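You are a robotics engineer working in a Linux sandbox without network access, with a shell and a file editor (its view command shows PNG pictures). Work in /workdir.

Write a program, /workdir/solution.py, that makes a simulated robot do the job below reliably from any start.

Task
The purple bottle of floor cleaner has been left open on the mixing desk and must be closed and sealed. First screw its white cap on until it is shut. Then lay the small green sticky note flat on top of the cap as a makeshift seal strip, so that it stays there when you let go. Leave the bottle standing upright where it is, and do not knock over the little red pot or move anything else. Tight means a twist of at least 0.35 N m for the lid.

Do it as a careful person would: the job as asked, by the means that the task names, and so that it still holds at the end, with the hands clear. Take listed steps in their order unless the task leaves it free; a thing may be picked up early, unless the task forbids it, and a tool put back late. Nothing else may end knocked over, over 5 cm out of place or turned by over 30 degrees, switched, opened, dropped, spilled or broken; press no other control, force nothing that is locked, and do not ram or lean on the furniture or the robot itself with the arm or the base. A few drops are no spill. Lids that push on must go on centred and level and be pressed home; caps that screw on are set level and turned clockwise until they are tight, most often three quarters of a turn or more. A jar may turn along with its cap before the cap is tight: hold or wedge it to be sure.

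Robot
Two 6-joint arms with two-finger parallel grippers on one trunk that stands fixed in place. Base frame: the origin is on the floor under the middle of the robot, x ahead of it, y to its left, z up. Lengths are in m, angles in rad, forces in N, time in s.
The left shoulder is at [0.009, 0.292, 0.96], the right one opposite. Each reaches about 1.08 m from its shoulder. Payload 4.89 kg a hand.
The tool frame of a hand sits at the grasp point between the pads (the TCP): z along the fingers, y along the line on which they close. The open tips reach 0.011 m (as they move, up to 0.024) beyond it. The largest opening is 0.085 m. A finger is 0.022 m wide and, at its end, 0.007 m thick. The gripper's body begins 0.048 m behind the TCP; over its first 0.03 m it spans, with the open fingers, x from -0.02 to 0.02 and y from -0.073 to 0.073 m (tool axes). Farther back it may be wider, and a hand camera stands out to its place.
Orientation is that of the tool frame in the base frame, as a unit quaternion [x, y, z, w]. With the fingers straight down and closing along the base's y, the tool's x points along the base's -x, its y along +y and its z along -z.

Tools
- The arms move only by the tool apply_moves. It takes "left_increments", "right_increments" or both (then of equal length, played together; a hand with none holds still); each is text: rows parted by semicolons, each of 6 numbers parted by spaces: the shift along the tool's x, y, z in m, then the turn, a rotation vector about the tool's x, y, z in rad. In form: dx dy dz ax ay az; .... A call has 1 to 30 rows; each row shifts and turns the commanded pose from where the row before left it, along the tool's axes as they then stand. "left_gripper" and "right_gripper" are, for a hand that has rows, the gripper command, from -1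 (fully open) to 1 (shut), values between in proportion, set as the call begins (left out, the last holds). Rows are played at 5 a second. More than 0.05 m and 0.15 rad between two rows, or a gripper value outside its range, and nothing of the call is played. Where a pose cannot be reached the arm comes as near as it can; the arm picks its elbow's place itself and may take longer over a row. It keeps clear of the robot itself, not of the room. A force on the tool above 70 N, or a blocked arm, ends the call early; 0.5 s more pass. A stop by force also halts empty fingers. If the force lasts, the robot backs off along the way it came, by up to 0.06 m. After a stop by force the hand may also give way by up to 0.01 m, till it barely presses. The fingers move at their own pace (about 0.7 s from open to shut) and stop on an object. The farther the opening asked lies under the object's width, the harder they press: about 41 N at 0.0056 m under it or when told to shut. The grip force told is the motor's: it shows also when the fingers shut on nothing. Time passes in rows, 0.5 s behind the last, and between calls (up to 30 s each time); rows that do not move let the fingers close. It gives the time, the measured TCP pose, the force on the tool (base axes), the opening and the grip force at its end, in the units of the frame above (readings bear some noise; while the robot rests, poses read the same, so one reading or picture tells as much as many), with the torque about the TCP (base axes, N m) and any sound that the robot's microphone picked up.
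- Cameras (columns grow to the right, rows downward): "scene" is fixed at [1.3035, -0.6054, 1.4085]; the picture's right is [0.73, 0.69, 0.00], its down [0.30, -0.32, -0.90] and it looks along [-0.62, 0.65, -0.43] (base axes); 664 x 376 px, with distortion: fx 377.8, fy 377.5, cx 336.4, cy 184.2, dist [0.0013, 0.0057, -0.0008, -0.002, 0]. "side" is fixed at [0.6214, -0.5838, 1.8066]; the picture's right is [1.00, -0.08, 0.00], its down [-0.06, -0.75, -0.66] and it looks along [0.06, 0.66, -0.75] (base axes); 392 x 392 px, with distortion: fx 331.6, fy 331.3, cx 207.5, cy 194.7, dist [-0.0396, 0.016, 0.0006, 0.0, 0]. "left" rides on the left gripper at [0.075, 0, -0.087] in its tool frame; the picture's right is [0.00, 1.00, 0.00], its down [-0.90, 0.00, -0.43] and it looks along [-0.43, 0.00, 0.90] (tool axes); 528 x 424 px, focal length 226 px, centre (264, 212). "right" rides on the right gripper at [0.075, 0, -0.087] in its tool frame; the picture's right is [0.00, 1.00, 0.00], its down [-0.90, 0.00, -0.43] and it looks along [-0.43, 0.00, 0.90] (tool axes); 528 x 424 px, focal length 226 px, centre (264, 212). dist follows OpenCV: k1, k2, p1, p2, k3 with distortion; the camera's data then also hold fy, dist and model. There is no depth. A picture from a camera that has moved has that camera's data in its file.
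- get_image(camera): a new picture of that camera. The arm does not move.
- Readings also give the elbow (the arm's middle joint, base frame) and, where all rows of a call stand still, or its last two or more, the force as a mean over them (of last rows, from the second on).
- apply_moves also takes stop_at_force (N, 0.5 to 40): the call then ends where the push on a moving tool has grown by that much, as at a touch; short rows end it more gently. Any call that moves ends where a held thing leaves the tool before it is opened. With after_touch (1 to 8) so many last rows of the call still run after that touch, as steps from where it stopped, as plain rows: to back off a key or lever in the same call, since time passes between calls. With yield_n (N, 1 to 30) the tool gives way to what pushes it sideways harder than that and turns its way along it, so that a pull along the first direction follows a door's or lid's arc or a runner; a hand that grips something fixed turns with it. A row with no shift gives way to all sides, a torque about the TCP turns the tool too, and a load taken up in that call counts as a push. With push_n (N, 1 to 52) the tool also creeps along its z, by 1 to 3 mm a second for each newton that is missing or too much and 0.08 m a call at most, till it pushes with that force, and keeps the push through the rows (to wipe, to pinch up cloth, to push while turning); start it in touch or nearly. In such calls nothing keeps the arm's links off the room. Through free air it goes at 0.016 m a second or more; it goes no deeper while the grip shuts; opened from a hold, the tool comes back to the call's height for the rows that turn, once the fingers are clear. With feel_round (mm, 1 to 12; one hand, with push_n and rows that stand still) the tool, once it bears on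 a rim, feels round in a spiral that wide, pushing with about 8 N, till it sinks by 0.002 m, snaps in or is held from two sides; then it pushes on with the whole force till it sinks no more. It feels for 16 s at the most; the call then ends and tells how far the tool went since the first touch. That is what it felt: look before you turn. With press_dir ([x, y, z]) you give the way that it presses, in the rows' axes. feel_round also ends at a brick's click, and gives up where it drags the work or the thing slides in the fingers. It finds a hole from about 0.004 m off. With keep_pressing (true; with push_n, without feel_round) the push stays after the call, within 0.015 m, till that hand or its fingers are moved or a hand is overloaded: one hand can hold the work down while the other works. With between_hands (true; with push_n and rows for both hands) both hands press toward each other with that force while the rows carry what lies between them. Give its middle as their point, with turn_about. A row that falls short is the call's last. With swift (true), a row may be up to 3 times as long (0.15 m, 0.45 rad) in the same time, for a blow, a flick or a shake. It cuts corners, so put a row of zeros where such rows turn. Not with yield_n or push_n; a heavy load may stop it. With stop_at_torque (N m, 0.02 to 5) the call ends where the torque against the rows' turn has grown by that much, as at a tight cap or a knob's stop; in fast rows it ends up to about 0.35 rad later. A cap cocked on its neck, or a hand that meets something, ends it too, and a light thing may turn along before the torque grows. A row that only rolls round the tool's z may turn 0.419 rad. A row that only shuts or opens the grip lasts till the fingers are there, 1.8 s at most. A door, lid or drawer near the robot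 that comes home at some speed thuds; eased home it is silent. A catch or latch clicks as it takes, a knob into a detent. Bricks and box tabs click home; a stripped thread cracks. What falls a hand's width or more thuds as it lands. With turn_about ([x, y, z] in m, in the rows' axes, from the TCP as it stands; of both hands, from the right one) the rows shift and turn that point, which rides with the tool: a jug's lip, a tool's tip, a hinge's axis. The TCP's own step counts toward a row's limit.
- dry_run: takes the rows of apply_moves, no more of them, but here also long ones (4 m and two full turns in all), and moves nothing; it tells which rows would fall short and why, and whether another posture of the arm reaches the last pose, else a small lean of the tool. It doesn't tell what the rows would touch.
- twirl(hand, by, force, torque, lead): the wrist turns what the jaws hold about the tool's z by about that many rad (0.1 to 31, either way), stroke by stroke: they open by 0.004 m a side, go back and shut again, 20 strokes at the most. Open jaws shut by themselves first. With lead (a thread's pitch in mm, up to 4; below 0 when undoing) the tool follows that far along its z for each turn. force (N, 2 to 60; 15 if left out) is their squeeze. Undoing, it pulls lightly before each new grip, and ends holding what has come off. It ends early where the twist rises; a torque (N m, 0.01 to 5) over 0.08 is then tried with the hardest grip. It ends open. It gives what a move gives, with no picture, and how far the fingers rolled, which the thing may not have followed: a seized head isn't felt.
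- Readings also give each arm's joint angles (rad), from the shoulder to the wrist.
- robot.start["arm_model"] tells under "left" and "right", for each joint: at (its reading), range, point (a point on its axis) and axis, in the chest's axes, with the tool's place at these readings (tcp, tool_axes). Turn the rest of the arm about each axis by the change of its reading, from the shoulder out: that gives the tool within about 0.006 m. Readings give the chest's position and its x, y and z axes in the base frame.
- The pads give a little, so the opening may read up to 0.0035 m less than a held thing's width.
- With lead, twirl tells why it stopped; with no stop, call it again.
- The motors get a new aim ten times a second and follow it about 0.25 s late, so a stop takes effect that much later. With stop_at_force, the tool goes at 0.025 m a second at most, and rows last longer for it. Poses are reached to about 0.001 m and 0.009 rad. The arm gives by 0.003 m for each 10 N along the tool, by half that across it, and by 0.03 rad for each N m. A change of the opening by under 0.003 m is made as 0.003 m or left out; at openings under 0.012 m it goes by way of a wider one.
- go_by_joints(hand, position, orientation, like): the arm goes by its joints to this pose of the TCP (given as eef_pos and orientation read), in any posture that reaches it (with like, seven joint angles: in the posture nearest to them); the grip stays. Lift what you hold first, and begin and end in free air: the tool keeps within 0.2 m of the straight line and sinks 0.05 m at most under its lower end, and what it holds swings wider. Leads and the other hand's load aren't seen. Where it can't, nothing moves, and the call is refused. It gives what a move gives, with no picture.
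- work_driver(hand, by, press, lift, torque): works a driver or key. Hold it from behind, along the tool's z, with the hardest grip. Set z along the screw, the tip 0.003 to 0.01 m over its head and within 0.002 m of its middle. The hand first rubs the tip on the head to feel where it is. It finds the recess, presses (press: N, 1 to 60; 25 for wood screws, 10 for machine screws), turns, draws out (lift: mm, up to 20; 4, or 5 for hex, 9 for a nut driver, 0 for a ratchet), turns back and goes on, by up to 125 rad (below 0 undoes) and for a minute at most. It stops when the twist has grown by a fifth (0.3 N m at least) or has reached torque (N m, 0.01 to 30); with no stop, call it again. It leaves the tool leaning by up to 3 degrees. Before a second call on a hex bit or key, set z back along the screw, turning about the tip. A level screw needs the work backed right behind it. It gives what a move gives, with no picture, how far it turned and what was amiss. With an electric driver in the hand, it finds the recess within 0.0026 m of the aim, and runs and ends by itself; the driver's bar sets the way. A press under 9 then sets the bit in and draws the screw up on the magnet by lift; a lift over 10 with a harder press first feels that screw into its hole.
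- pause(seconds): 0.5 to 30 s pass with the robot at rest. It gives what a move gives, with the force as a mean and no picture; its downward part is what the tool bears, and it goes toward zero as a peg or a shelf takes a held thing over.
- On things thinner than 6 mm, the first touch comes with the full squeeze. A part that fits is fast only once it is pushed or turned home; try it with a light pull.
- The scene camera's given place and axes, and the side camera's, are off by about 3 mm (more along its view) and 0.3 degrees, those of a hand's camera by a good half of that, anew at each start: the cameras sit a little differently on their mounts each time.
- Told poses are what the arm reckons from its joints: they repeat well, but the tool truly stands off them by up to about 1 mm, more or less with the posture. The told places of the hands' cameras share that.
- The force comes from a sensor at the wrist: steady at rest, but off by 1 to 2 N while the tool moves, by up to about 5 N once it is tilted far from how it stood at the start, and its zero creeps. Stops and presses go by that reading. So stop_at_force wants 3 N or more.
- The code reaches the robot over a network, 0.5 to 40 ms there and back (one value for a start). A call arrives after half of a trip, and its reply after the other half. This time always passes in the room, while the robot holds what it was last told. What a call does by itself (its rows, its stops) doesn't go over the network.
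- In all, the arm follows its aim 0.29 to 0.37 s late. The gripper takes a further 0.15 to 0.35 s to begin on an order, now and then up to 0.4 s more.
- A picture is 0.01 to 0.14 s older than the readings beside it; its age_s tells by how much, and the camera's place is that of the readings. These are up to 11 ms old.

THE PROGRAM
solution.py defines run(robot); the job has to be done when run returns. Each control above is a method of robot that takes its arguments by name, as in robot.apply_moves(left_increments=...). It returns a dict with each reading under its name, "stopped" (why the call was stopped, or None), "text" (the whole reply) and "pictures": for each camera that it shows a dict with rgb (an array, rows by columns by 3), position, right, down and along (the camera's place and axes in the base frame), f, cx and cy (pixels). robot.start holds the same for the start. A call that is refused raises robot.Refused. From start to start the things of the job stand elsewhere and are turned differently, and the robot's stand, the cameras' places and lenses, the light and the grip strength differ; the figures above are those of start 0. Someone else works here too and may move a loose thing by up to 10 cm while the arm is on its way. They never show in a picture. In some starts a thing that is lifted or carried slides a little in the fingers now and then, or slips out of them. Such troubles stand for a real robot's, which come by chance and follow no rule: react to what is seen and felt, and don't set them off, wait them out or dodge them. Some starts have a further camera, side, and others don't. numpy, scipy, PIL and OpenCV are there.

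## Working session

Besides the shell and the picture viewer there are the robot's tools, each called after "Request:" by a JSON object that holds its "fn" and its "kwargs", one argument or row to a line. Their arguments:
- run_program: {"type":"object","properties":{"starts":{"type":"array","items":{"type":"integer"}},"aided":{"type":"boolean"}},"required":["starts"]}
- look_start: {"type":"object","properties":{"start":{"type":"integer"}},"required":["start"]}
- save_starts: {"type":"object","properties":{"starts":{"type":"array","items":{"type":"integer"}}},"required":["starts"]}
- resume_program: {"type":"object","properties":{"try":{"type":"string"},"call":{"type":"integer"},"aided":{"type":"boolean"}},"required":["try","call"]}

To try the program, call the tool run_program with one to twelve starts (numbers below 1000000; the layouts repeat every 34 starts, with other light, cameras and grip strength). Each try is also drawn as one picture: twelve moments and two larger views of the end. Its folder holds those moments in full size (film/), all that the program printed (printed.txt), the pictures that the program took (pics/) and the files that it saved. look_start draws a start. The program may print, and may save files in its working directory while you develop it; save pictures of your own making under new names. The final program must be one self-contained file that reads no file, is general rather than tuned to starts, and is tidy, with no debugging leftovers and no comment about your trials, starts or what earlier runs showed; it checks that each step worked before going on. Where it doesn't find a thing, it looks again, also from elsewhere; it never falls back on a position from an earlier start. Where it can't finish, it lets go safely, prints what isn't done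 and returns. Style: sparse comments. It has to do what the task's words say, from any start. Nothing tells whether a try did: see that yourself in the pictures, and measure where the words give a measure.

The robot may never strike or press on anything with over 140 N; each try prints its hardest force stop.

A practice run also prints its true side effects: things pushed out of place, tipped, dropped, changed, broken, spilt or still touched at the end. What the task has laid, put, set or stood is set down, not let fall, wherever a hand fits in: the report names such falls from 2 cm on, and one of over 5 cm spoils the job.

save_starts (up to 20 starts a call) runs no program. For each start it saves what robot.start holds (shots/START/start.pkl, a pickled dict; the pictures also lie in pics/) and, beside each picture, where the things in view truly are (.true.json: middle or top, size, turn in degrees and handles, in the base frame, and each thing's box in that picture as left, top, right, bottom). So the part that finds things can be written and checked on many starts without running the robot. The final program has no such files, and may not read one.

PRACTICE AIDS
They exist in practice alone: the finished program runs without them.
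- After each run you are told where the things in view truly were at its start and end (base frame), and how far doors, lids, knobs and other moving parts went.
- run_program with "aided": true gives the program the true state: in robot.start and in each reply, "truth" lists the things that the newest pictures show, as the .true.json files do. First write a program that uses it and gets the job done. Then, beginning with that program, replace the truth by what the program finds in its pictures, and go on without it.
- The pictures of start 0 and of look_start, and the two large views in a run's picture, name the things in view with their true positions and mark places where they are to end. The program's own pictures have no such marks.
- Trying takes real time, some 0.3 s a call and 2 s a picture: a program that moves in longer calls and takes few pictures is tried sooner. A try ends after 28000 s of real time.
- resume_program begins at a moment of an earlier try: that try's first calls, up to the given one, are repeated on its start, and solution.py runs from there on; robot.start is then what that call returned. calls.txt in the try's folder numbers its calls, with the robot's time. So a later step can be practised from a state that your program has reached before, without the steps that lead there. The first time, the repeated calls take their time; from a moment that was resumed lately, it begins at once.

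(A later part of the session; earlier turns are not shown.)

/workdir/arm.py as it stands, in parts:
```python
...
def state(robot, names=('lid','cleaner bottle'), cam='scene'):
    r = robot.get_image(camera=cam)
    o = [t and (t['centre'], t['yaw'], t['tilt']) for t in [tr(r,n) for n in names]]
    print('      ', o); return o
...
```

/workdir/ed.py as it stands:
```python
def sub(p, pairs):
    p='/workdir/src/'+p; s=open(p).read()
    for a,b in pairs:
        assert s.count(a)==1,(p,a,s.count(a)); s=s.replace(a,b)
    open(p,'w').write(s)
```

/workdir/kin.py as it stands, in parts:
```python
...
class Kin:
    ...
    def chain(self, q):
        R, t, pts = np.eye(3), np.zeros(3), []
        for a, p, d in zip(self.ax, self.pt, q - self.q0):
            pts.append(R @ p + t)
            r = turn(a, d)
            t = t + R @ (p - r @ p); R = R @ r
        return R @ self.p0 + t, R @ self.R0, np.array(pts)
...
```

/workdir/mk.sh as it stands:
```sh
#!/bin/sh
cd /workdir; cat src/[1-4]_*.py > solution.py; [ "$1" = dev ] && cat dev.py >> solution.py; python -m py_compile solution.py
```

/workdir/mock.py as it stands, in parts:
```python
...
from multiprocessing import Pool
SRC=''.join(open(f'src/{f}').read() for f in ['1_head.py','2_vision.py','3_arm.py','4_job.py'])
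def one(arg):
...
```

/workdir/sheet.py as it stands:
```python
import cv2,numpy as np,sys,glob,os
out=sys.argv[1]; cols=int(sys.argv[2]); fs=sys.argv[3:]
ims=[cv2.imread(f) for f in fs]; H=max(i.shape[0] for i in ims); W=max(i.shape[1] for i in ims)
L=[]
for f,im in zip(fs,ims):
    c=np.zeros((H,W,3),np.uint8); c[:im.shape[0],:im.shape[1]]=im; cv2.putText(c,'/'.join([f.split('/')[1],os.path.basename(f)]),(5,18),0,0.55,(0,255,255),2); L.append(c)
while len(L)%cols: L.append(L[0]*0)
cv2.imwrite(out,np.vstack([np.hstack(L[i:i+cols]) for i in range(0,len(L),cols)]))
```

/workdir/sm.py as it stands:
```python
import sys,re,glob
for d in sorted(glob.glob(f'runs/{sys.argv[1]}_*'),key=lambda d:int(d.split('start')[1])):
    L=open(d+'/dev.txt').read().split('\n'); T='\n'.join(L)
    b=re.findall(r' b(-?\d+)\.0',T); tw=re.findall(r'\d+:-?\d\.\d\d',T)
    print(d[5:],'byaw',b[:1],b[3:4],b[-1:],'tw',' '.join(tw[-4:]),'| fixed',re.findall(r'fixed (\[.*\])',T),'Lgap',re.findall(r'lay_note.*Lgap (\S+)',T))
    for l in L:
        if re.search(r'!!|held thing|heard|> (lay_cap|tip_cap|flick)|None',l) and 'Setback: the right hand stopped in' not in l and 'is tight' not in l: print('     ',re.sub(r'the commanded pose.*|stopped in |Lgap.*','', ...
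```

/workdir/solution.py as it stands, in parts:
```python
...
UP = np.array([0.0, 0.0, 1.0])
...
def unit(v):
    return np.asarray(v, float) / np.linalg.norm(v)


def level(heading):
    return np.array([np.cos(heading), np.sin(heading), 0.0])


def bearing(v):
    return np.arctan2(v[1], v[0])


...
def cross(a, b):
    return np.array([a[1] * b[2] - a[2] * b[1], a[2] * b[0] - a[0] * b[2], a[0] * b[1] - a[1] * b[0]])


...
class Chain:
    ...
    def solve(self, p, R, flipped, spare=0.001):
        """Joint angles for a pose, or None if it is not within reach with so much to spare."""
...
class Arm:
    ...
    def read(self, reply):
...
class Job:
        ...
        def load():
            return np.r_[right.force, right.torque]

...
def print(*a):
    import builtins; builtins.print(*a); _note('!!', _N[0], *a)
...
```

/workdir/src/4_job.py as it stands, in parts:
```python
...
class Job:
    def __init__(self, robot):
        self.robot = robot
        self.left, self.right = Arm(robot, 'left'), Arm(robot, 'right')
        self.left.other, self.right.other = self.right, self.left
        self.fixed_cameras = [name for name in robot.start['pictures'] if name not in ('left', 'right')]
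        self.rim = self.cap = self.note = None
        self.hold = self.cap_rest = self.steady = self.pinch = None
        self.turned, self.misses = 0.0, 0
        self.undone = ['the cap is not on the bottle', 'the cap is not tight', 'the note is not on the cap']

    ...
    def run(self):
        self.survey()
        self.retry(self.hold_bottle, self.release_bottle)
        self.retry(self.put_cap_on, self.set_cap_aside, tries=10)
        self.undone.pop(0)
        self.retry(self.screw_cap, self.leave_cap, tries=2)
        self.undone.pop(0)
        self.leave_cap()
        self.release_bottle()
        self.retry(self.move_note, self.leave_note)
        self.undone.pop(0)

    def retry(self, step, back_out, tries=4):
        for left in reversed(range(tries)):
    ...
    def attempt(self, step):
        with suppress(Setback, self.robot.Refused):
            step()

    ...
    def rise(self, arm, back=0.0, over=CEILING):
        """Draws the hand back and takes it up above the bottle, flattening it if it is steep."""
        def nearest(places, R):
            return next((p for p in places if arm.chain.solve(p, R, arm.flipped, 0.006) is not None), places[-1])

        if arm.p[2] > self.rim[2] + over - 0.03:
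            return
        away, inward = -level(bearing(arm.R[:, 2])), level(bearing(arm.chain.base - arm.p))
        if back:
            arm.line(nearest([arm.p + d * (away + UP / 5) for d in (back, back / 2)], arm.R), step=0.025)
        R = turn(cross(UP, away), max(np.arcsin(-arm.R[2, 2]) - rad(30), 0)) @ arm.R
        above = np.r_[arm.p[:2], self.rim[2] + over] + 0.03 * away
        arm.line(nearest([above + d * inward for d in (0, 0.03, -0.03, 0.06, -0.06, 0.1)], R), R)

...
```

```bash
cd /workdir && python sm.py 036 | cut -c1-200; cat runs/036_start54/dev.txt | head -90 | cut -c1-150; tail -32 runs/036_start95/dev.txt | cut -c1-150
```

```text
036_start38 byaw [] [] [] tw 264:0.22 268:0.36 272:0.45 276:0.55 | fixed ['[695.4 150.4 895.7]'] Lgap ['0.5']
      stop 57 row 5 (left hand): the held thing left the tool; 
      98:0.00 108:0.07 118:0.02 128:-0.00 132:-0.04       stop 88 row 1 (left hand): the held thing left the tool; 
036_start53 byaw [] [] [] tw 250:0.18 254:0.29 258:0.33 262:0.62 | fixed ['[770.3  78.6 895.6]'] Lgap ['0.4']
      stop 16 row 1 (left hand): the held thing left the tool; 
      stop 52 row 1 (left hand): the held thing left the tool; 
036_start54 byaw [] [] [] tw 245:0.44 246:0.45 250:0.51 254:0.65 | fixed ['[703.7 146.8 895. ]'] Lgap ['0.5']
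      stop 27 row 4 (left hand): the held thing left the tool; 
      stop 44 row 4 (right hand): the held thing left the tool; 
      heard 44 thud
      stop 65 row 6 (right hand): the held thing left the tool; 
      heard 65 thud
      stop 90 row 4 (right hand): the held thing left the tool; 
      stop 112 row 5 (right hand): the held thing left the tool; 
      heard 112 thud
      stop 138 row 6 (right hand): the held thing left the tool; 
      heard 138 thud
      stop 163 row 6 (right hand): the held thing left the tool; 
      heard 163 thud
      stop 194 row 3 (left hand): the held thing left the tool; 
036_start55 byaw [] [] [] tw 250:0.42 254:0.45 258:0.41 262:0.61 | fixed ['[768.4 148.8 896.3]'] Lgap ['0.4']
036_start56 byaw [] [] [] tw 254:0.28 258:0.25 262:0.43 264:0.60 | fixed ['[733.4 113.9 893.4]'] Lgap ['0.3']
036_start57 byaw [] [] [] tw 244:0.37 248:0.45 252:0.43 256:0.59 | fixed ['[738.  110.6 895.6]'] Lgap ['0.4']
      stop 52 row 1 (left hand): the held thing left the tool; 
036_start58 byaw [] [] [] tw 276:0.43 280:0.43 284:0.38 288:0.57 | fixed ['[766.8  78.4 894. ]'] Lgap ['0.3']
      stop 31 row 2 (left hand): the held thing left the tool; 
      10:0.04 20:0.09 30:0.07 40:0.04       stop 62 row 2 (left hand): the held thing left the tool; 
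      54:0.02       stop 72 row 5 (left hand): the held thing left the tool; 
036_start59 byaw [] [] [] tw 252:0.25 256:0.43 260:0.52 264:0.57 | fixed ['[768.9  77.9 895.1]'] Lgap ['0.4']
      stop 18 row 1 (left hand): the held thing left the tool; 
      stop 49 row 6 (left hand): the held thing left the tool; 
036_start60 byaw [] [] [] tw 258:0.45 262:0.43 264:0.49 268:0.54 | fixed ['[772.   78.8 896.6]'] Lgap ['0.4']
036_start62 byaw [] [] [] tw 258:0.38 262:0.50 264:0.54 268:0.62 | fixed ['[771.3  78.3 895.1]'] Lgap ['0.4']
036_start63 byaw [] [] [] tw 252:0.35 256:0.49 260:0.51 264:0.64 | fixed ['[771.7 150.4 897.2]'] Lgap ['0.5']
      stop 44 row 3 (left hand): the held thing left the tool; 
      10:0.07 20:0.07 30:0.12 40:0.09       stop 59 row 2 (left hand): the held thing left the tool; 
      44:0.04       stop 63 row 1 (left hand): the held thing left the tool; 
      stop 65 row 3 (left hand): the held thing left the tool; 
036_start95 byaw [] [] [] tw 256:0.43 260:0.42 264:0.48 268:0.67 | fixed ['[ 548.8 -389.6  895.1]'] Lgap ['0.3']
      stop 14 row 1 (left hand): the held thing left the tool; 
      !! 209 Setback: the right hand fell short of its place
      33 c223 spot note3 None
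      34 c226 spot note4 None
      !! 226 Setback: cannot find the note
      36 c238 spot note3 None
      37 c241 spot note4 None
      !! 241 Setback: cannot find the note
      39 c253 spot note3 None
      40 c256 spot note4 None
      !! 256 Setback: cannot find the note
      !! 259 Not done: the note is not on the cap (cannot find the note).
   0 c6 spot bottle6 [ 790.  130. 1060.]
   1 c6 spot note6 [697.5 148.5 893.5]
   2 c6 spot cap6 [ 924.  -105.   852.5]
> hold_bottle c6 t8 Lgap 85.1 Rgap 85.1 FL [-2.5 -1.1 -0.1] FR [ 2.8 -1.8  1.4]
   3 c10 bottle1 q0.88 [ 801.9  135.8 1075. ]
   4 c12 bottle2 q0.69 [ 798.9  137.2 1076.1]
> put_cap_on c24 t37 Lgap 55.7 Rgap 85.1 FL [-3.9 -1.8  5.4] FR [ 2.8 -1.7  1.2]
      stop 27 stopped in row 4 (left hand): the held thing left the tool; the commanded pose is now the 
   5 c29 bottle1 q0.73 [ 803.2  143.1 1076.7]
   6 c31 bottle2 q0.67 [ 803.4  142.1 1077.6]
> find_cap c33 t51 Lgap 56.4 Rgap 65.1 FL [-4.5 -1.8  6. ] FR [ 4.1 -3.5 -0.1]
   7 c37 cap1 q1.00 [ 929.9 -104.   854.3]
      lying q0.86 yaw 79   8 c37 lying1 q0.86 [ 929.  -108.9  851.4]
   9 c39 cap2 q0.98 [ 930.2 -103.4  853.6]
      lying q0.53 yaw 85   10 c39 lying2 q0.53 [ 929.7 -108.1  850.8]
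      stop 44 stopped in row 4 (right hand): the held thing left the tool; the commanded pose is now the
      heard 44 thud
!! 44 Setback: the right hand stopped in row 4 (right hand): the held thing left the tool; the commanded pose is now the measured one
> leave_cap c44 t72 Lgap 55.7 Rgap 0.0 FL [-4.5 -3.3  6.9] FR [ 4.5 -3.8  0.6]
> put_cap_on c47 t76 Lgap 55.7 Rgap 60.5 FL [-4.7 -1.6  6.2] FR [ 4.4 -3.4  0.1]
   11 c51 bottle1 q0.74 [ 803.9  141.8 1078.1]
   12 c53 bottle2 q0.72 [ 803.7  141.8 1078.3]
> find_cap c55 t87 Lgap 55.2 Rgap 65.1 FL [-3.1 -2.2  6.5] FR [ 4.2 -3.8 -0.1]
   13 c59 cap1 q1.00 [923.2 -92.3 854.5]
      lying q0.90 yaw 88   14 c59 lying1 q0.90 [922.9 -97.2 851.3]
   15 c61 cap2 q0.97 [923.2 -91.5 853.7]
      lying q0.50 yaw 89   16 c61 lying2 q0.50 [923.1 -95.3 849.9]
      stop 65 stopped in row 6 (right hand): the held thing left the tool; the commanded pose is now the
      heard 65 thud
!! 65 Setback: the right hand stopped in row 6 (right hand): the held thing left the tool; the commanded pose is now the measured one
> leave_cap c65 t107 Lgap 55.2 Rgap 0.0 FL [-4.8 -2.   6. ] FR [ 4.3 -3.9  0.1]
> put_cap_on c68 t111 Lgap 55.2 Rgap 60.7 FL [-6.1 -1.8  6.1] FR [ 4.8 -3.7  0.6]
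   17 c72 bottle1 q0.78 [ 803.3  141.7 1077.9]
   18 c74 bottle2 q0.70 [ 803.6  141.4 1078.2]
> find_cap c76 t121 Lgap 55.2 Rgap 65.5 FL [-6.1 -2.   6.2] FR [ 4.5 -3.7  0.5]
   19 c80 cap1 q1.00 [ 921.5 -132.2  854. ]
      lying q0.68 yaw 88   20 c80 lying1 q0.68 [ 921.2 -136.2  852.3]
   21 c84 cap1 q1.00 [ 921.4 -133.1  854.9]
      lying q0.90 yaw 85   22 c84 lying1 q0.90 [ 920.9 -138.2  852.1]
   23 c86 cap2 q0.98 [ 921.5 -132.1  853.8]
      lying q0.62 yaw 87   24 c86 lying2 q0.62 [ 921.2 -136.   850.3]
      stop 90 stopped in row 4 (right hand): the held thing left the tool; the commanded pose is now the
!! 90 Setback: the right hand stopped in row 4 (right hand): the held thing left the tool; the commanded pose is now the measured one
> leave_cap c90 t148 Lgap 55.2 Rgap 0.0 FL [-4.6 -1.9  8. ] FR [ 4.5 -3.6  0.5]
> put_cap_on c93 t153 Lgap 55.2 Rgap 60.0 FL [-4.9 -2.5  6.5] FR [ 4.5 -3.5  0.3]
   25 c97 bottle1 q0.71 [ 803.6  141.6 1078.1]
   26 c99 bottle2 q0.69 [ 803.5  141.3 1078.6]
> find_cap c101 t163 Lgap 55.2 Rgap 64.9 FL [-5.2 -2.7  6.2] FR [ 4.5 -3.4 -0.3]
   27 c105 cap1 q1.00 [ 922.6 -139.3  854.7]
      lying q0.84 yaw 85   28 c105 lying1 q0.84 [ 922.  -144.5  852.4]
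   29 c107 cap2 q0.98 [ 922.7 -138.8  853.7]
      lying q0.58 yaw 87   30 c107 lying2 q0.58 [ 922.4 -143.2  850.9]
      stop 112 stopped in row 5 (right hand): the held thing left the tool; the commanded pose is now the
      heard 112 thud
!! 112 Setback: the right hand stopped in row 5 (right hand): the held thing left the tool; the commanded pose is now the measured one
> leave_cap c112 t184 Lgap 55.2 Rgap 0.0 FL [-6.  -1.3  6.2] FR [ 4.3 -3.7  0.5]
> put_cap_on c115 t189 Lgap 55.2 Rgap 60.5 FL [-4.9 -1.3  6.4] FR [ 4.4 -3.8  0. ]
   31 c119 bottle1 q0.77 [ 803.2  141.2 1078.4]
   32 c121 bottle2 q0.70 [ 803.5  141.4 1078.3]
> find_cap c123 t198 Lgap 55.2 Rgap 65.1 FL [-4.6 -2.2  5.6] FR [ 4.6 -3.6  0. ]
   33 c127 cap1 q0.97 [900.9 -80.3 855. ]
      lying q0.90 yaw 90   34 c127 lying1 q0.90 [900.8 -84.1 850.4]
   35 c132 cap1 q0.97 [901.  -79.3 854.8]
      lying q0.83 yaw 88   36 c132 lying1 q0.83 [900.7 -84.8 852.4]
   37 c134 cap2 q0.97 [901.1 -78.9 853.7]
      lying q0.57 yaw 90   38 c134 lying2 q0.57 [901.  -83.1 850.6]
      stop 138 stopped in row 6 (right hand): the held thing left the tool; the commanded pose is now the
      heard 138 thud
!! 138 Setback: the right hand stopped in row 6 (right hand): the held thing left the tool; the commanded pose is now the measured one
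> leave_cap c138 t228 Lgap 55.2 Rgap 0.0 FL [-4.  -2.3  8.3] FR [ 4.2 -3.8 -0.2]
> put_cap_on c141 t232 Lgap 55.2 Rgap 60.7 FL [-5.7 -1.8  6.2] FR [ 4.2 -3.6 -0.2]
   39 c145 bottle1 q0.77 [ 804.1  141.2 1078.4]
   40 c147 bottle2 q0.66 [ 803.8  141.8 1078.1]
> find_cap c149 t242 Lgap 55.2 Rgap 65.5 FL [-4. -2.  6.] FR [ 4.5 -3.6 -0.4]
   41 c153 cap1 q0.99 [ 903.4 -117.5  854.4]
      lying q0.66 yaw 87   42 c153 lying1 q0.66 [ 903.2 -121.6  852.5]
   43 c157 cap1 q0.99 [ 903.2 -117.9  854.6]
      lying q0.86 yaw 89   44 c157 lying1 q0.86 [ 903.  -123.4  852.3]
   45 c159 cap2 q0.99 [ 903.2 -117.2  853.7]
      lying q0.59 yaw 89   46 c159 lying2 q0.59 [ 903.1 -120.9  850.1]
      stop 163 stopped in row 6 (right hand): the held thing left the tool; the commanded pose is now the
      heard 163 thud
!! 163 Setback: the right hand stopped in row 6 (right hand): the held thing left the tool; the commanded pose is now the measured one
> leave_cap c163 t269 Lgap 55.2 Rgap 0.0 FL [-3.9 -2.5  7.6] FR [ 4.3 -3.8 -0.1]
> put_cap_on c166 t273 Lgap 55.2 Rgap 60.0 FL [-5.1 -2.3  6.6] FR [ 4.5 -3.9  0.1]
   47 c170 bottle1 q0.76 [ 803.6  141.3 1078.1]
   48 c172 bottle2 q0.69 [ 803.9  142.1 1077.7]
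> find_cap c174 t284 Lgap 55.2 Rgap 64.9 FL [-3.9 -1.8  6.2] FR [ 4.3 -3.7 -0.1]
   49 c178 cap1 q1.00 [ 904.3 -153.   854.1]
      lying q0.68 yaw 79   50 c178 lying1 q0.68 [ 903.4 -157.4  852.5]
> peel_note c164 t248 Lgap 18.7 Rgap 59.5 FL [ 0.2 -1.1  1.8] FR [ 0.4  0.3 -0.4]
   25 c169 note1 q1.00 [ 546.7 -388.5  898.4]
   26 c171 note2 q0.98 [ 549.1 -389.5  895.2]
> pinch_note c173 t268 Lgap 18.7 Rgap 27.9 FL [-0.1 -1.1  2.3] FR [-2.   2.9  1.5]
   27 c177 note2 q0.98 [ 549.3 -388.7  895.6]
      fixed [ 548.8 -389.6  895.1]
> lay_note c185 t284 Lgap 0.3 Rgap 44.9 FL [ 0.1 -1.3  1.5] FR [-0.9  2.6  1.6]
   28 c190 cap1 q0.99 [ 472.1 -481.7 1083.7]
   29 c192 cap2 q0.99 [ 472.7 -481.5 1083.2]
   30 c197 note1 q1.00 [ 476.8 -479.6 1113.5]
> pin_note c198 t308 Lgap 0.3 Rgap 60.9 FL [ 0.1 -1.4  2.9] FR [-1.   2.1 -1.5]
      stop 200 stopped in row 8 (right hand): the force on the tool changed by as much as was asked; the 
   31 c208 note1 q0.74 [ 472.2 -482.1 1096.1]
!! 209 Setback: the right hand fell short of its place
> take_note c212 t326 Lgap 15.0 Rgap 60.5 FL [ 0.7 -0.8  2.5] FR [-0.4  1.8 -2.3]
   32 c218 note1 q0.00 [ 556.6 -382.7  894.7]
   33 c223 spot note3 None
   34 c226 spot note4 None
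!! 226 Setback: cannot find the note
> take_note c228 t346 Lgap 15.0 Rgap 60.5 FL [ 0.2 -0.9  2.2] FR [ 0.5  0.5 -0.1]
   35 c233 note1 q0.00 [ 556.5 -382.5  894.7]
   36 c238 spot note3 None
   37 c241 spot note4 None
!! 241 Setback: cannot find the note
> take_note c243 t360 Lgap 15.0 Rgap 60.5 FL [-0.2 -0.8  2.4] FR [ 0.4 -0.1 -0.1]
   38 c248 note1 q0.00 [ 556.8 -382.7  894.8]
   39 c253 spot note3 None
   40 c256 spot note4 None
!! 256 Setback: cannot find the note
> leave_cap c258 t374 Lgap 15.0 Rgap 60.5 FL [-0.  -1.2  2.3] FR [ 0.1  0.6 -0.7]
> release_bottle c259 t374 Lgap 15.0 Rgap 60.5 FL [-0.  -1.2  2.2] FR [ 0.1  0.6 -0.8]
!! 259 Not done: the note is not on the cap (cannot find the note).
```

View /workdir/runs/036_start54/film.png

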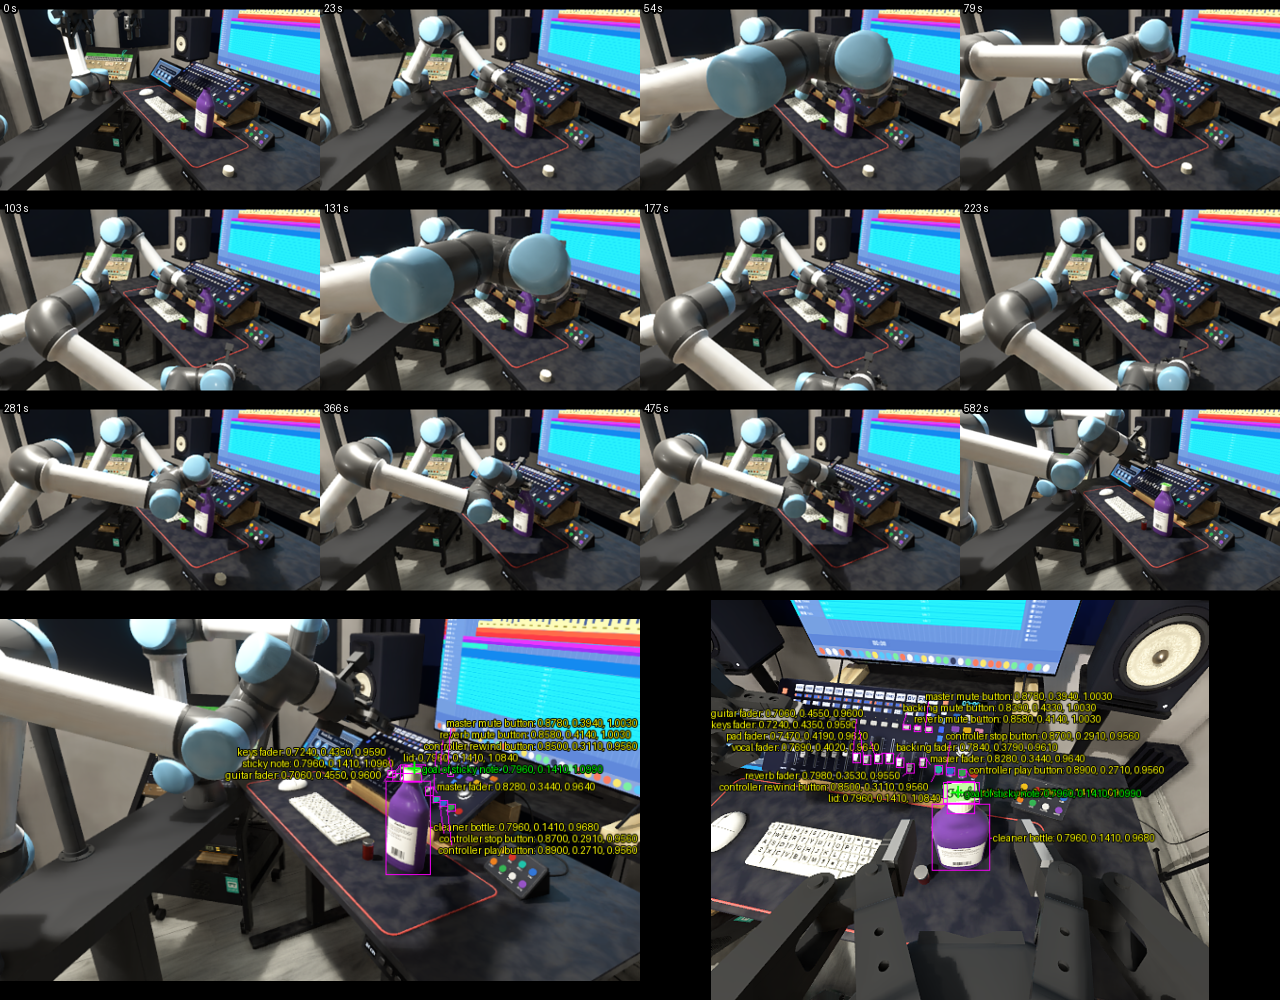

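```bash
cd /workdir && python - <<'E'
import pickle,glob,numpy as np,os
import solution
np.set_printoptions(precision=1,suppress=True)
for f in sorted(glob.glob('runs/03[156]_start*/log.pkl')):
    L=pickle.load(open(f,'rb'))
    for e in L:
        if e[0]=='measure' and e[2]=='cap' and tuple(e[4])==(0.012,0.002):
            ax=np.array(e[1][0]['along']); u=solution.level(solution.bearing(ax)); M=np.array([u,np.cross([0,0,1],u),[0,0,1]])
            print(f.split('/')[1],M@(e[6][:3]-e[3][:3])*1000,round(e[7],2), e[5] and e[5][2], end=' | ')
    print(open(f.replace('log.pkl','printed.txt')).read().count('held thing left'))
E
sed -n 38,48p runs/036_start54/calls.txt; for s in 47; do grep -B3 -A3 "held thing left" runs/035_start$s/dev.txt | grep -v lying | cut -c1-140| head -40; done
```

```text
031_start0 [ 0.8  1.1 -0.8] 0.72 0 | 0
031_start1 [ 1.5  1.8 -1. ] 0.6 0 | 1
031_start11 [ 1.5  1.3 -0.3] 0.64 0 | 0
031_start14 [-3.6  0.2  1.2] 0.63 11 | 2
0
0
031_start27 [ 0.6 -0.7  0.3] 0.77 3 | 0
031_start3 [ 1.4  0.4 -0.6] 0.55 0 | 0
031_start5 [ 0.5 -1.8 -0.3] 0.54 1 | 0
031_start7 [1.2 0.4 0.2] 0.73 0 | 0
031_start8 [-0.8  0.4 -0.7] 0.68 3 | 0
031_start9 [ 0.9 -1.5 -0.8] 0.71 0 | 1
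035_start36 [ 1.6  0.7 -0.9] 0.82 1 | 0
035_start40 [0.9 1.3 0. ] 0.74 0 | 0
035_start44 [ 1.4 -1.6 -0.9] 0.68 1 | 0
035_start45 [ 1.3 -0.5 -0.4] 0.59 0 | 0
035_start46 [ 0.8  0.6 -1.2] 0.51 0 | 0
035_start47 [-0.5 -0.2  0.1] 0.6 2 | 2
035_start49 [ 1.  -1.  -0.3] 0.69 1 | 0
035_start50 [-0.2  0.4  0.2] 0.68 1 | 0
035_start51 [ 0.8 -0.4 -0.5] 0.57 0 | 0
035_start52 [ 0.7 -0.8 -0.7] 0.76 0 | 0
035_start61 [ 0.7  1.3 -0.4] 0.66 0 | 0
035_start66 [ 7.5 -0.5 -2.6] 0.49 0 | 0
036_start38 [ 1.   3.4 -0.7] 0.61 None | 0
036_start53 [ 0.8  0.1 -0.4] 0.68 None | 0
036_start54 [-1.  -3.9 -0. ] 0.47 None | 6
036_start55 [ 0.   2.3 -0.2] 0.63 None | 0
036_start56 [ 1.   0.3 -0.5] 0.68 None | 0
036_start57 [ 0.2 -2.  -0.7] 0.67 None | 0
036_start58 [ 0.9  3.2 -0.9] 0.75 None | 0
036_start59 [ 2.1  1.1 -0.4] 0.69 None | 0
036_start60 [ 1.1  0.  -0.3] 0.7 None | 0
036_start62 [ 0.7 -0.6 -0.4] 0.69 None | 0
036_start63 [ 1.   1.8 -0.2] 0.67 None | 0
036_start95 [ 0.3  0.3 -0.8] 0.68 None | 0
38 62.1 s apply_moves
39 62.2 s get_image
40 66.1 s apply_moves
41 67.6 s apply_moves
42 68.9 s apply_moves
43 70.8 s apply_moves
44 72.2 s apply_moves
45 73.9 s apply_moves
46 75.4 s apply_moves
47 76.5 s apply_moves
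48 79.2 s apply_moves
> hold_bottle c6 t8 Lgap 85.2 Rgap 85.2 FL [-1.6 -0.3 -1. ] FR [ 1.5 -0.8  1.1]
   3 c10 bottle1 q0.88 err [ 4.1 -0.3 -2.5] tilt 0 y52 b52.0
   4 c12 bottle2 q0.60 err [-1.1 -0.3 -0.7] tilt 0 y52 b52.0
      stop 16 stopped in row 1 (left hand): the held thing left the tool; the commanded pose is now the 
      stop 18 stopped in row 1 (left hand): the held thing left the tool; the commanded pose is now the 
      stop 19 stopped in row 1 (left hand): the held thing left the tool; the commanded pose is now the 
> put_cap_on c21 t33 Lgap 58.4 Rgap 85.2 FL [-1.6 -1.2  6.6] FR [ 1.1 -1.2  1.3]
   5 c25 bottle1 q0.83 err [ 3.4 -0.2  1.6] tilt 0 y52 b52.0
   6 c27 bottle2 q0.84 err [ 0.9 -0.1  3.6] tilt 0 y52 b52.0
--
   9 c35 cap2 q1.00 err [-0.6  0.4  3.9] tilt 0 y-45 b52.0
      stop 38 stopped in row 3 (right hand): the held thing left the tool; the commanded pose is now the
!! 38 Setback: the right hand stopped in row 3 (right hand): the held thing left the tool; the commanded pose is now the measured one
> leave_cap c38 t64 Lgap 58.0 Rgap 27.2 FL [-1.7 -1.   6.4] FR [ 1.5 -2.1  2.1]
> put_cap_on c41 t69 Lgap 58.0 Rgap 60.5 FL [-1.6 -0.7  6.5] FR [ 0.9 -2.1  1.2]
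   11 c45 bottle1 q0.84 err [ 1.3 -0.6  3.6] tilt 0 y52 b52.0
--
   15 c55 cap2 q1.00 err [0.  0.2 3.9] tilt 0 y-45 b52.0
      stop 59 stopped in row 6 (right hand): the held thing left the tool; the commanded pose is now the
      heard 59 thud
!! 59 Setback: the right hand stopped in row 6 (right hand): the held thing left the tool; the commanded pose is now the measured one
> leave_cap c59 t98 Lgap 58.0 Rgap 13.3 FL [-2.2 -0.5  6.3] FR [ 1.7 -1.9  1.3]
> put_cap_on c62 t102 Lgap 58.0 Rgap 60.1 FL [-2.8 -1.6  6.1] FR [ 1.2 -2.2  2. ]
   17 c66 bottle1 q0.84 err [ 0.1 -0.7  4. ] tilt 0 y52 b52.0
```

```bash
cd /workdir && for s in 63 58 38 54 55 59; do echo == $s; grep -E "^> (put_cap_on|seat_cap|screw_cap|leave_cap|release)|clamp" runs/036_start$s/dev.txt | sed 's/.*> /> /' | cut -c1-100 | tail -6; done; sed -n '/screw_cap/,/leave_cap/p' runs/036_start63/dev.txt | cut -c1-170
```

```text
== 63
> put_cap_on c20 t30 Lgap 65.3 Rgap 85.2 FL [-0.6 -0.2  5.1] FR [-0.3 -0.2 -1.8]
> seat_cap c41 t65 Lgap 65.5 Rgap 39.6 FL [0.8 0.  6.4] FR [ 2.1 -1.6 -4.3]
> screw_cap c47 t96 Lgap 65.5 Rgap 55.2 FL [0.8 2.1 7.4] FR [ 2.9 -1.3 -4.5]
> clamp_bottle c118 t200 Lgap 64.8 Rgap 39.6 FL [0.5 0.9 0.2] FR [ 2.6 -1.8 -4.7]
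> release_bottle c131 t223 Lgap 63.6 Rgap 60.5 FL [-0.3  3.5 19.1] FR [ 1.1 -0.3 -4.1]
== 58
> put_cap_on c24 t37 Lgap 54.7 Rgap 85.2 FL [-0.6  4.   5.7] FR [-0.4 -0.8  1.7]
> seat_cap c46 t74 Lgap 55.6 Rgap 39.3 FL [-1.3  2.8  6.7] FR [ 0.8 -3.5  3.4]
> screw_cap c50 t79 Lgap 55.3 Rgap 55.3 FL [-0.5  3.1  6.8] FR [ 0.9 -3.4  3.9]
> clamp_bottle c111 t174 Lgap 55.3 Rgap 39.3 FL [-3.9  2.6  7.2] FR [ 4.5 -3.7  8.7]
> release_bottle c142 t222 Lgap 54.4 Rgap 60.4 FL [-1.8 -0.6 18.7] FR [ 0.3 -3.3  3.4]
== 38
> put_cap_on c24 t35 Lgap 56.4 Rgap 85.2 FL [ 1.1 -0.   6.5] FR [0.3 0.3 1. ]
> seat_cap c45 t69 Lgap 56.9 Rgap 39.1 FL [0.8 0.1 6.5] FR [ 0.8  0.3 -0.6]
> screw_cap c49 t75 Lgap 56.9 Rgap 55.2 FL [ 0.4 -0.   7. ] FR [ 0.6  0.5 -0.5]
> clamp_bottle c110 t170 Lgap 57.1 Rgap 39.1 FL [-3.  -0.3  7.5] FR [ 5.2 -0.5  6.3]
> release_bottle c138 t214 Lgap 54.7 Rgap 60.0 FL [-1.8 -1.7 19.5] FR [ 0.7  1.2 -0.4]
== 54
> leave_cap c163 t269 Lgap 55.2 Rgap 0.0 FL [-3.9 -2.5  7.6] FR [ 4.3 -3.8 -0.1]
> put_cap_on c166 t273 Lgap 55.2 Rgap 60.0 FL [-5.1 -2.3  6.6] FR [ 4.5 -3.9  0.1]
> seat_cap c191 t315 Lgap 55.2 Rgap 39.1 FL [-4.8 -1.6  6.8] FR [ 4.4 -3.7  0.1]
> screw_cap c197 t348 Lgap 55.9 Rgap 54.7 FL [-2.1 -1.6  7.1] FR [ 4.1 -3.9 -0.6]
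> clamp_bottle c268 t458 Lgap 55.7 Rgap 39.1 FL [-3.6 -2.6  6.6] FR [ 3.6 -5.1  5.7]
> release_bottle c288 t490 Lgap 55.7 Rgap 60.0 FL [-2.5 -1.3 19.5] FR [ 4.4 -3.5 -0.1]
== 55
> put_cap_on c21 t33 Lgap 66.3 Rgap 85.1 FL [-2.1 -3.4  5.3] FR [ 0.3  0.7 -0.1]
> seat_cap c42 t68 Lgap 66.9 Rgap 39.1 FL [-1.6 -3.   6.9] FR [ 0.  -0.6  0.2]
> screw_cap c46 t74 Lgap 67.3 Rgap 55.7 FL [-1.1 -2.1  7. ] FR [-0.7 -0.8  0.1]
> clamp_bottle c106 t166 Lgap 67.6 Rgap 39.1 FL [-1.8 -1.2  6.3] FR [1.5 1.1 3.1]
> release_bottle c125 t198 Lgap 67.3 Rgap 60.0 FL [-1.2 -1.2 20.4] FR [0.9 0.8 0.3]
== 59
> put_cap_on c21 t32 Lgap 63.6 Rgap 85.2 FL [-2.3 -7.2  5.9] FR [-1.3  1.5 -1. ]
> seat_cap c42 t69 Lgap 63.2 Rgap 39.6 FL [-2.8 -6.5  7.7] FR [ 0.1  0.4 -1.4]
> screw_cap c47 t78 Lgap 62.8 Rgap 55.2 FL [-2.5 -5.1  7.2] FR [ 0.7  1.1 -0.1]
> clamp_bottle c91 t143 Lgap 66.4 Rgap 39.6 FL [-1.8 -3.8  7.5] FR [ 0.6 -0.7 -0.2]
> release_bottle c130 t204 Lgap 65.6 Rgap 60.0 FL [-0.1 -4.5 19.3] FR [-1.4  1.3 -2.7]
> screw_cap c47 t96 Lgap 65.5 Rgap 55.2 FL [0.8 2.1 7.4] FR [ 2.9 -1.3 -4.5]
   13 c52 cap1 q0.99 [ 860.3    1.7 1090.5]
10:0.07 20:0.07 30:0.12 40:0.09       stop 59 stopped in row 2 (left hand): the held thing left the tool; the commanded pose is now the 
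44:0.04       stop 63 stopped in row 1 (left hand): the held thing left the tool; the commanded pose is now the 
      stop 65 stopped in row 3 (left hand): the held thing left the tool; the commanded pose is now the 
   14 c67 cap1 q0.99 [ 864.3   -0.4 1090.5]
54:0.05 64:-0.00 74:0.06 84:0.01 88:-0.04    15 c79 cap1 q0.95 [ 863.5   -1.  1089.8]
98:0.05 108:0.06 118:0.03 128:0.05 132:0.05    16 c91 cap1 q0.96 [ 863.    -1.9 1089.2]
142:0.05 152:0.03 162:0.06 172:0.01 176:0.02    17 c103 cap1 q0.95 [ 862.6   -2.1 1088.6]
186:0.16 190:0.11 200:0.11 210:0.15 214:0.10 220:0.14    18 c116 cap1 q0.97 [ 862.4   -2.4 1088. ]
> clamp_bottle c118 t200 Lgap 64.8 Rgap 39.6 FL [0.5 0.9 0.2] FR [ 2.6 -1.8 -4.7]
224:0.09 234:0.09 244:0.16 248:0.19 252:0.35 256:0.49 260:0.51 264:0.64 > leave_cap c128 t218 Lgap 63.6 Rgap 39.6 FL [-0.3  4.6 19.5] FR [ 1.1 -2.6 -0.8]
```

```bash
cd /workdir && sed -n 205,213p runs/036_start95/calls.txt; cat > t15.py <<'E'
import pickle,sys
from solution import *
np.set_printoptions(precision=3,suppress=True)
st=pickle.load(open('runs/036_start95/state.pkl','rb')); L=pickle.load(open('runs/036_start95/log.pkl','rb'))
class Rb: start=st['start']; Refused=Exception
j=Job(Rb)
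pic=L[31][1][0]
y=np.array(pic['right']); al=np.array(pic['along']); dn=np.array(pic['down'])
z=unit(.9*al-.43*dn); x=cross(y,z); R=np.column_stack([x,y,z]); p=np.array(pic['position'])-R@[.075,0,-.087]
print(p,np.degrees(bearing(z)),np.degrees(np.arcsin(-z[2])))
away=-level(bearing(z))
for d in np.arange(0,0.07,0.0125):
    q=j.right.chain.solve(p+d*(away+UP/5),R,False,0.0002); print(d,None if q is None else np.degrees(q).round(), j.right.chain.solve(p+d*(away+UP/5),R,False,0.006) is not None)
print(np.degrees(j.right.chain.limits))
E
python t15.py; ls runs/036_start95/film
```

```text
205 319.4 s apply_moves
206 320.6 s apply_moves
207 322.0 s apply_moves
208 322.0 s get_image
209 323.2 s apply_moves
210 324.7 s apply_moves
211 325.5 s apply_moves
212 326.3 s apply_moves
213 332.6 s apply_moves
[ 0.42  -0.498  1.156] 17.49041973516478 30.36444169805884
0.0 [-80. -49. 130.  69.  31.  76.] True
0.0125 [-84. -49. 128.  60.  32.  68.] True
0.025 [-89. -49. 126.  51.  34.  60.] True
0.037500000000000006 [-93. -49. 124.  44.  36.  53.] True
0.05 [-98. -49. 123.  38.  39.  47.] True
0.0625 [-103.  -48.  122.   32.   42.   41.] True
[[-170.  170.]
 [ -95.  112.]
 [   2.  164.]
 [ -66.  273.]
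 [-170.  170.]
 [-175.  175.]]
00_0s.png
01_30s.png
02_51s.png
03_73s.png
04_96s.png
05_122s.png
06_143s.png
07_176s.png
08_221s.png
09_274s.png
10_323s.png
11_374s.png
```

```bash
cd /workdir && python sheet.py v/s.png 2 runs/036_start95/film/10_323s.png runs/036_start95/film/11_374s.png && python -c "
from PIL import Image; print(Image.open('v/s.png').size)"
```

```text
(1280, 400)
```

View /workdir/v/s.png

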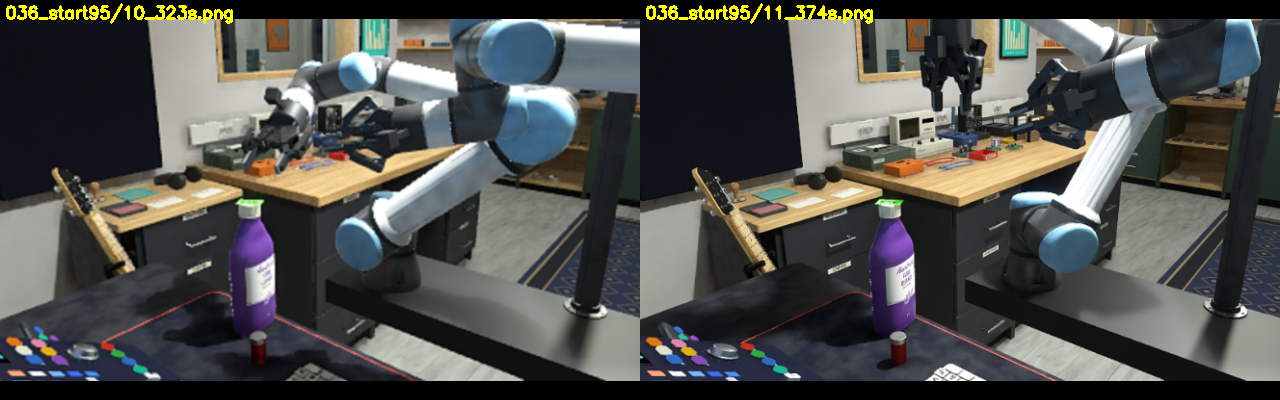

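```bash
cd /workdir && python - <<'E'
from ed import sub
sub('4_job.py',[
("""for d in (back, back / 2)], arm.R), step=0.025)""","""for d in (back, back / 2)], arm.R), step=0.025, may_stop=True)"""),
("""        self.pinch = None
        self.rise(right, 0.05)
""","""        self.pinch = None
"""),
("""        self.retry(self.move_note, self.leave_note)
        self.undone.pop(0)
""","""        self.retry(self.move_note, self.leave_note)
        self.undone.pop(0)
        self.attempt(self.leave_note)
"""),
("self.set_cap_aside, tries=10)","self.set_cap_aside, tries=15)"),
])
E
python mock.py all 1 && ./mk.sh dev
```

```text
34 of 34 clean 34 calls 241
```

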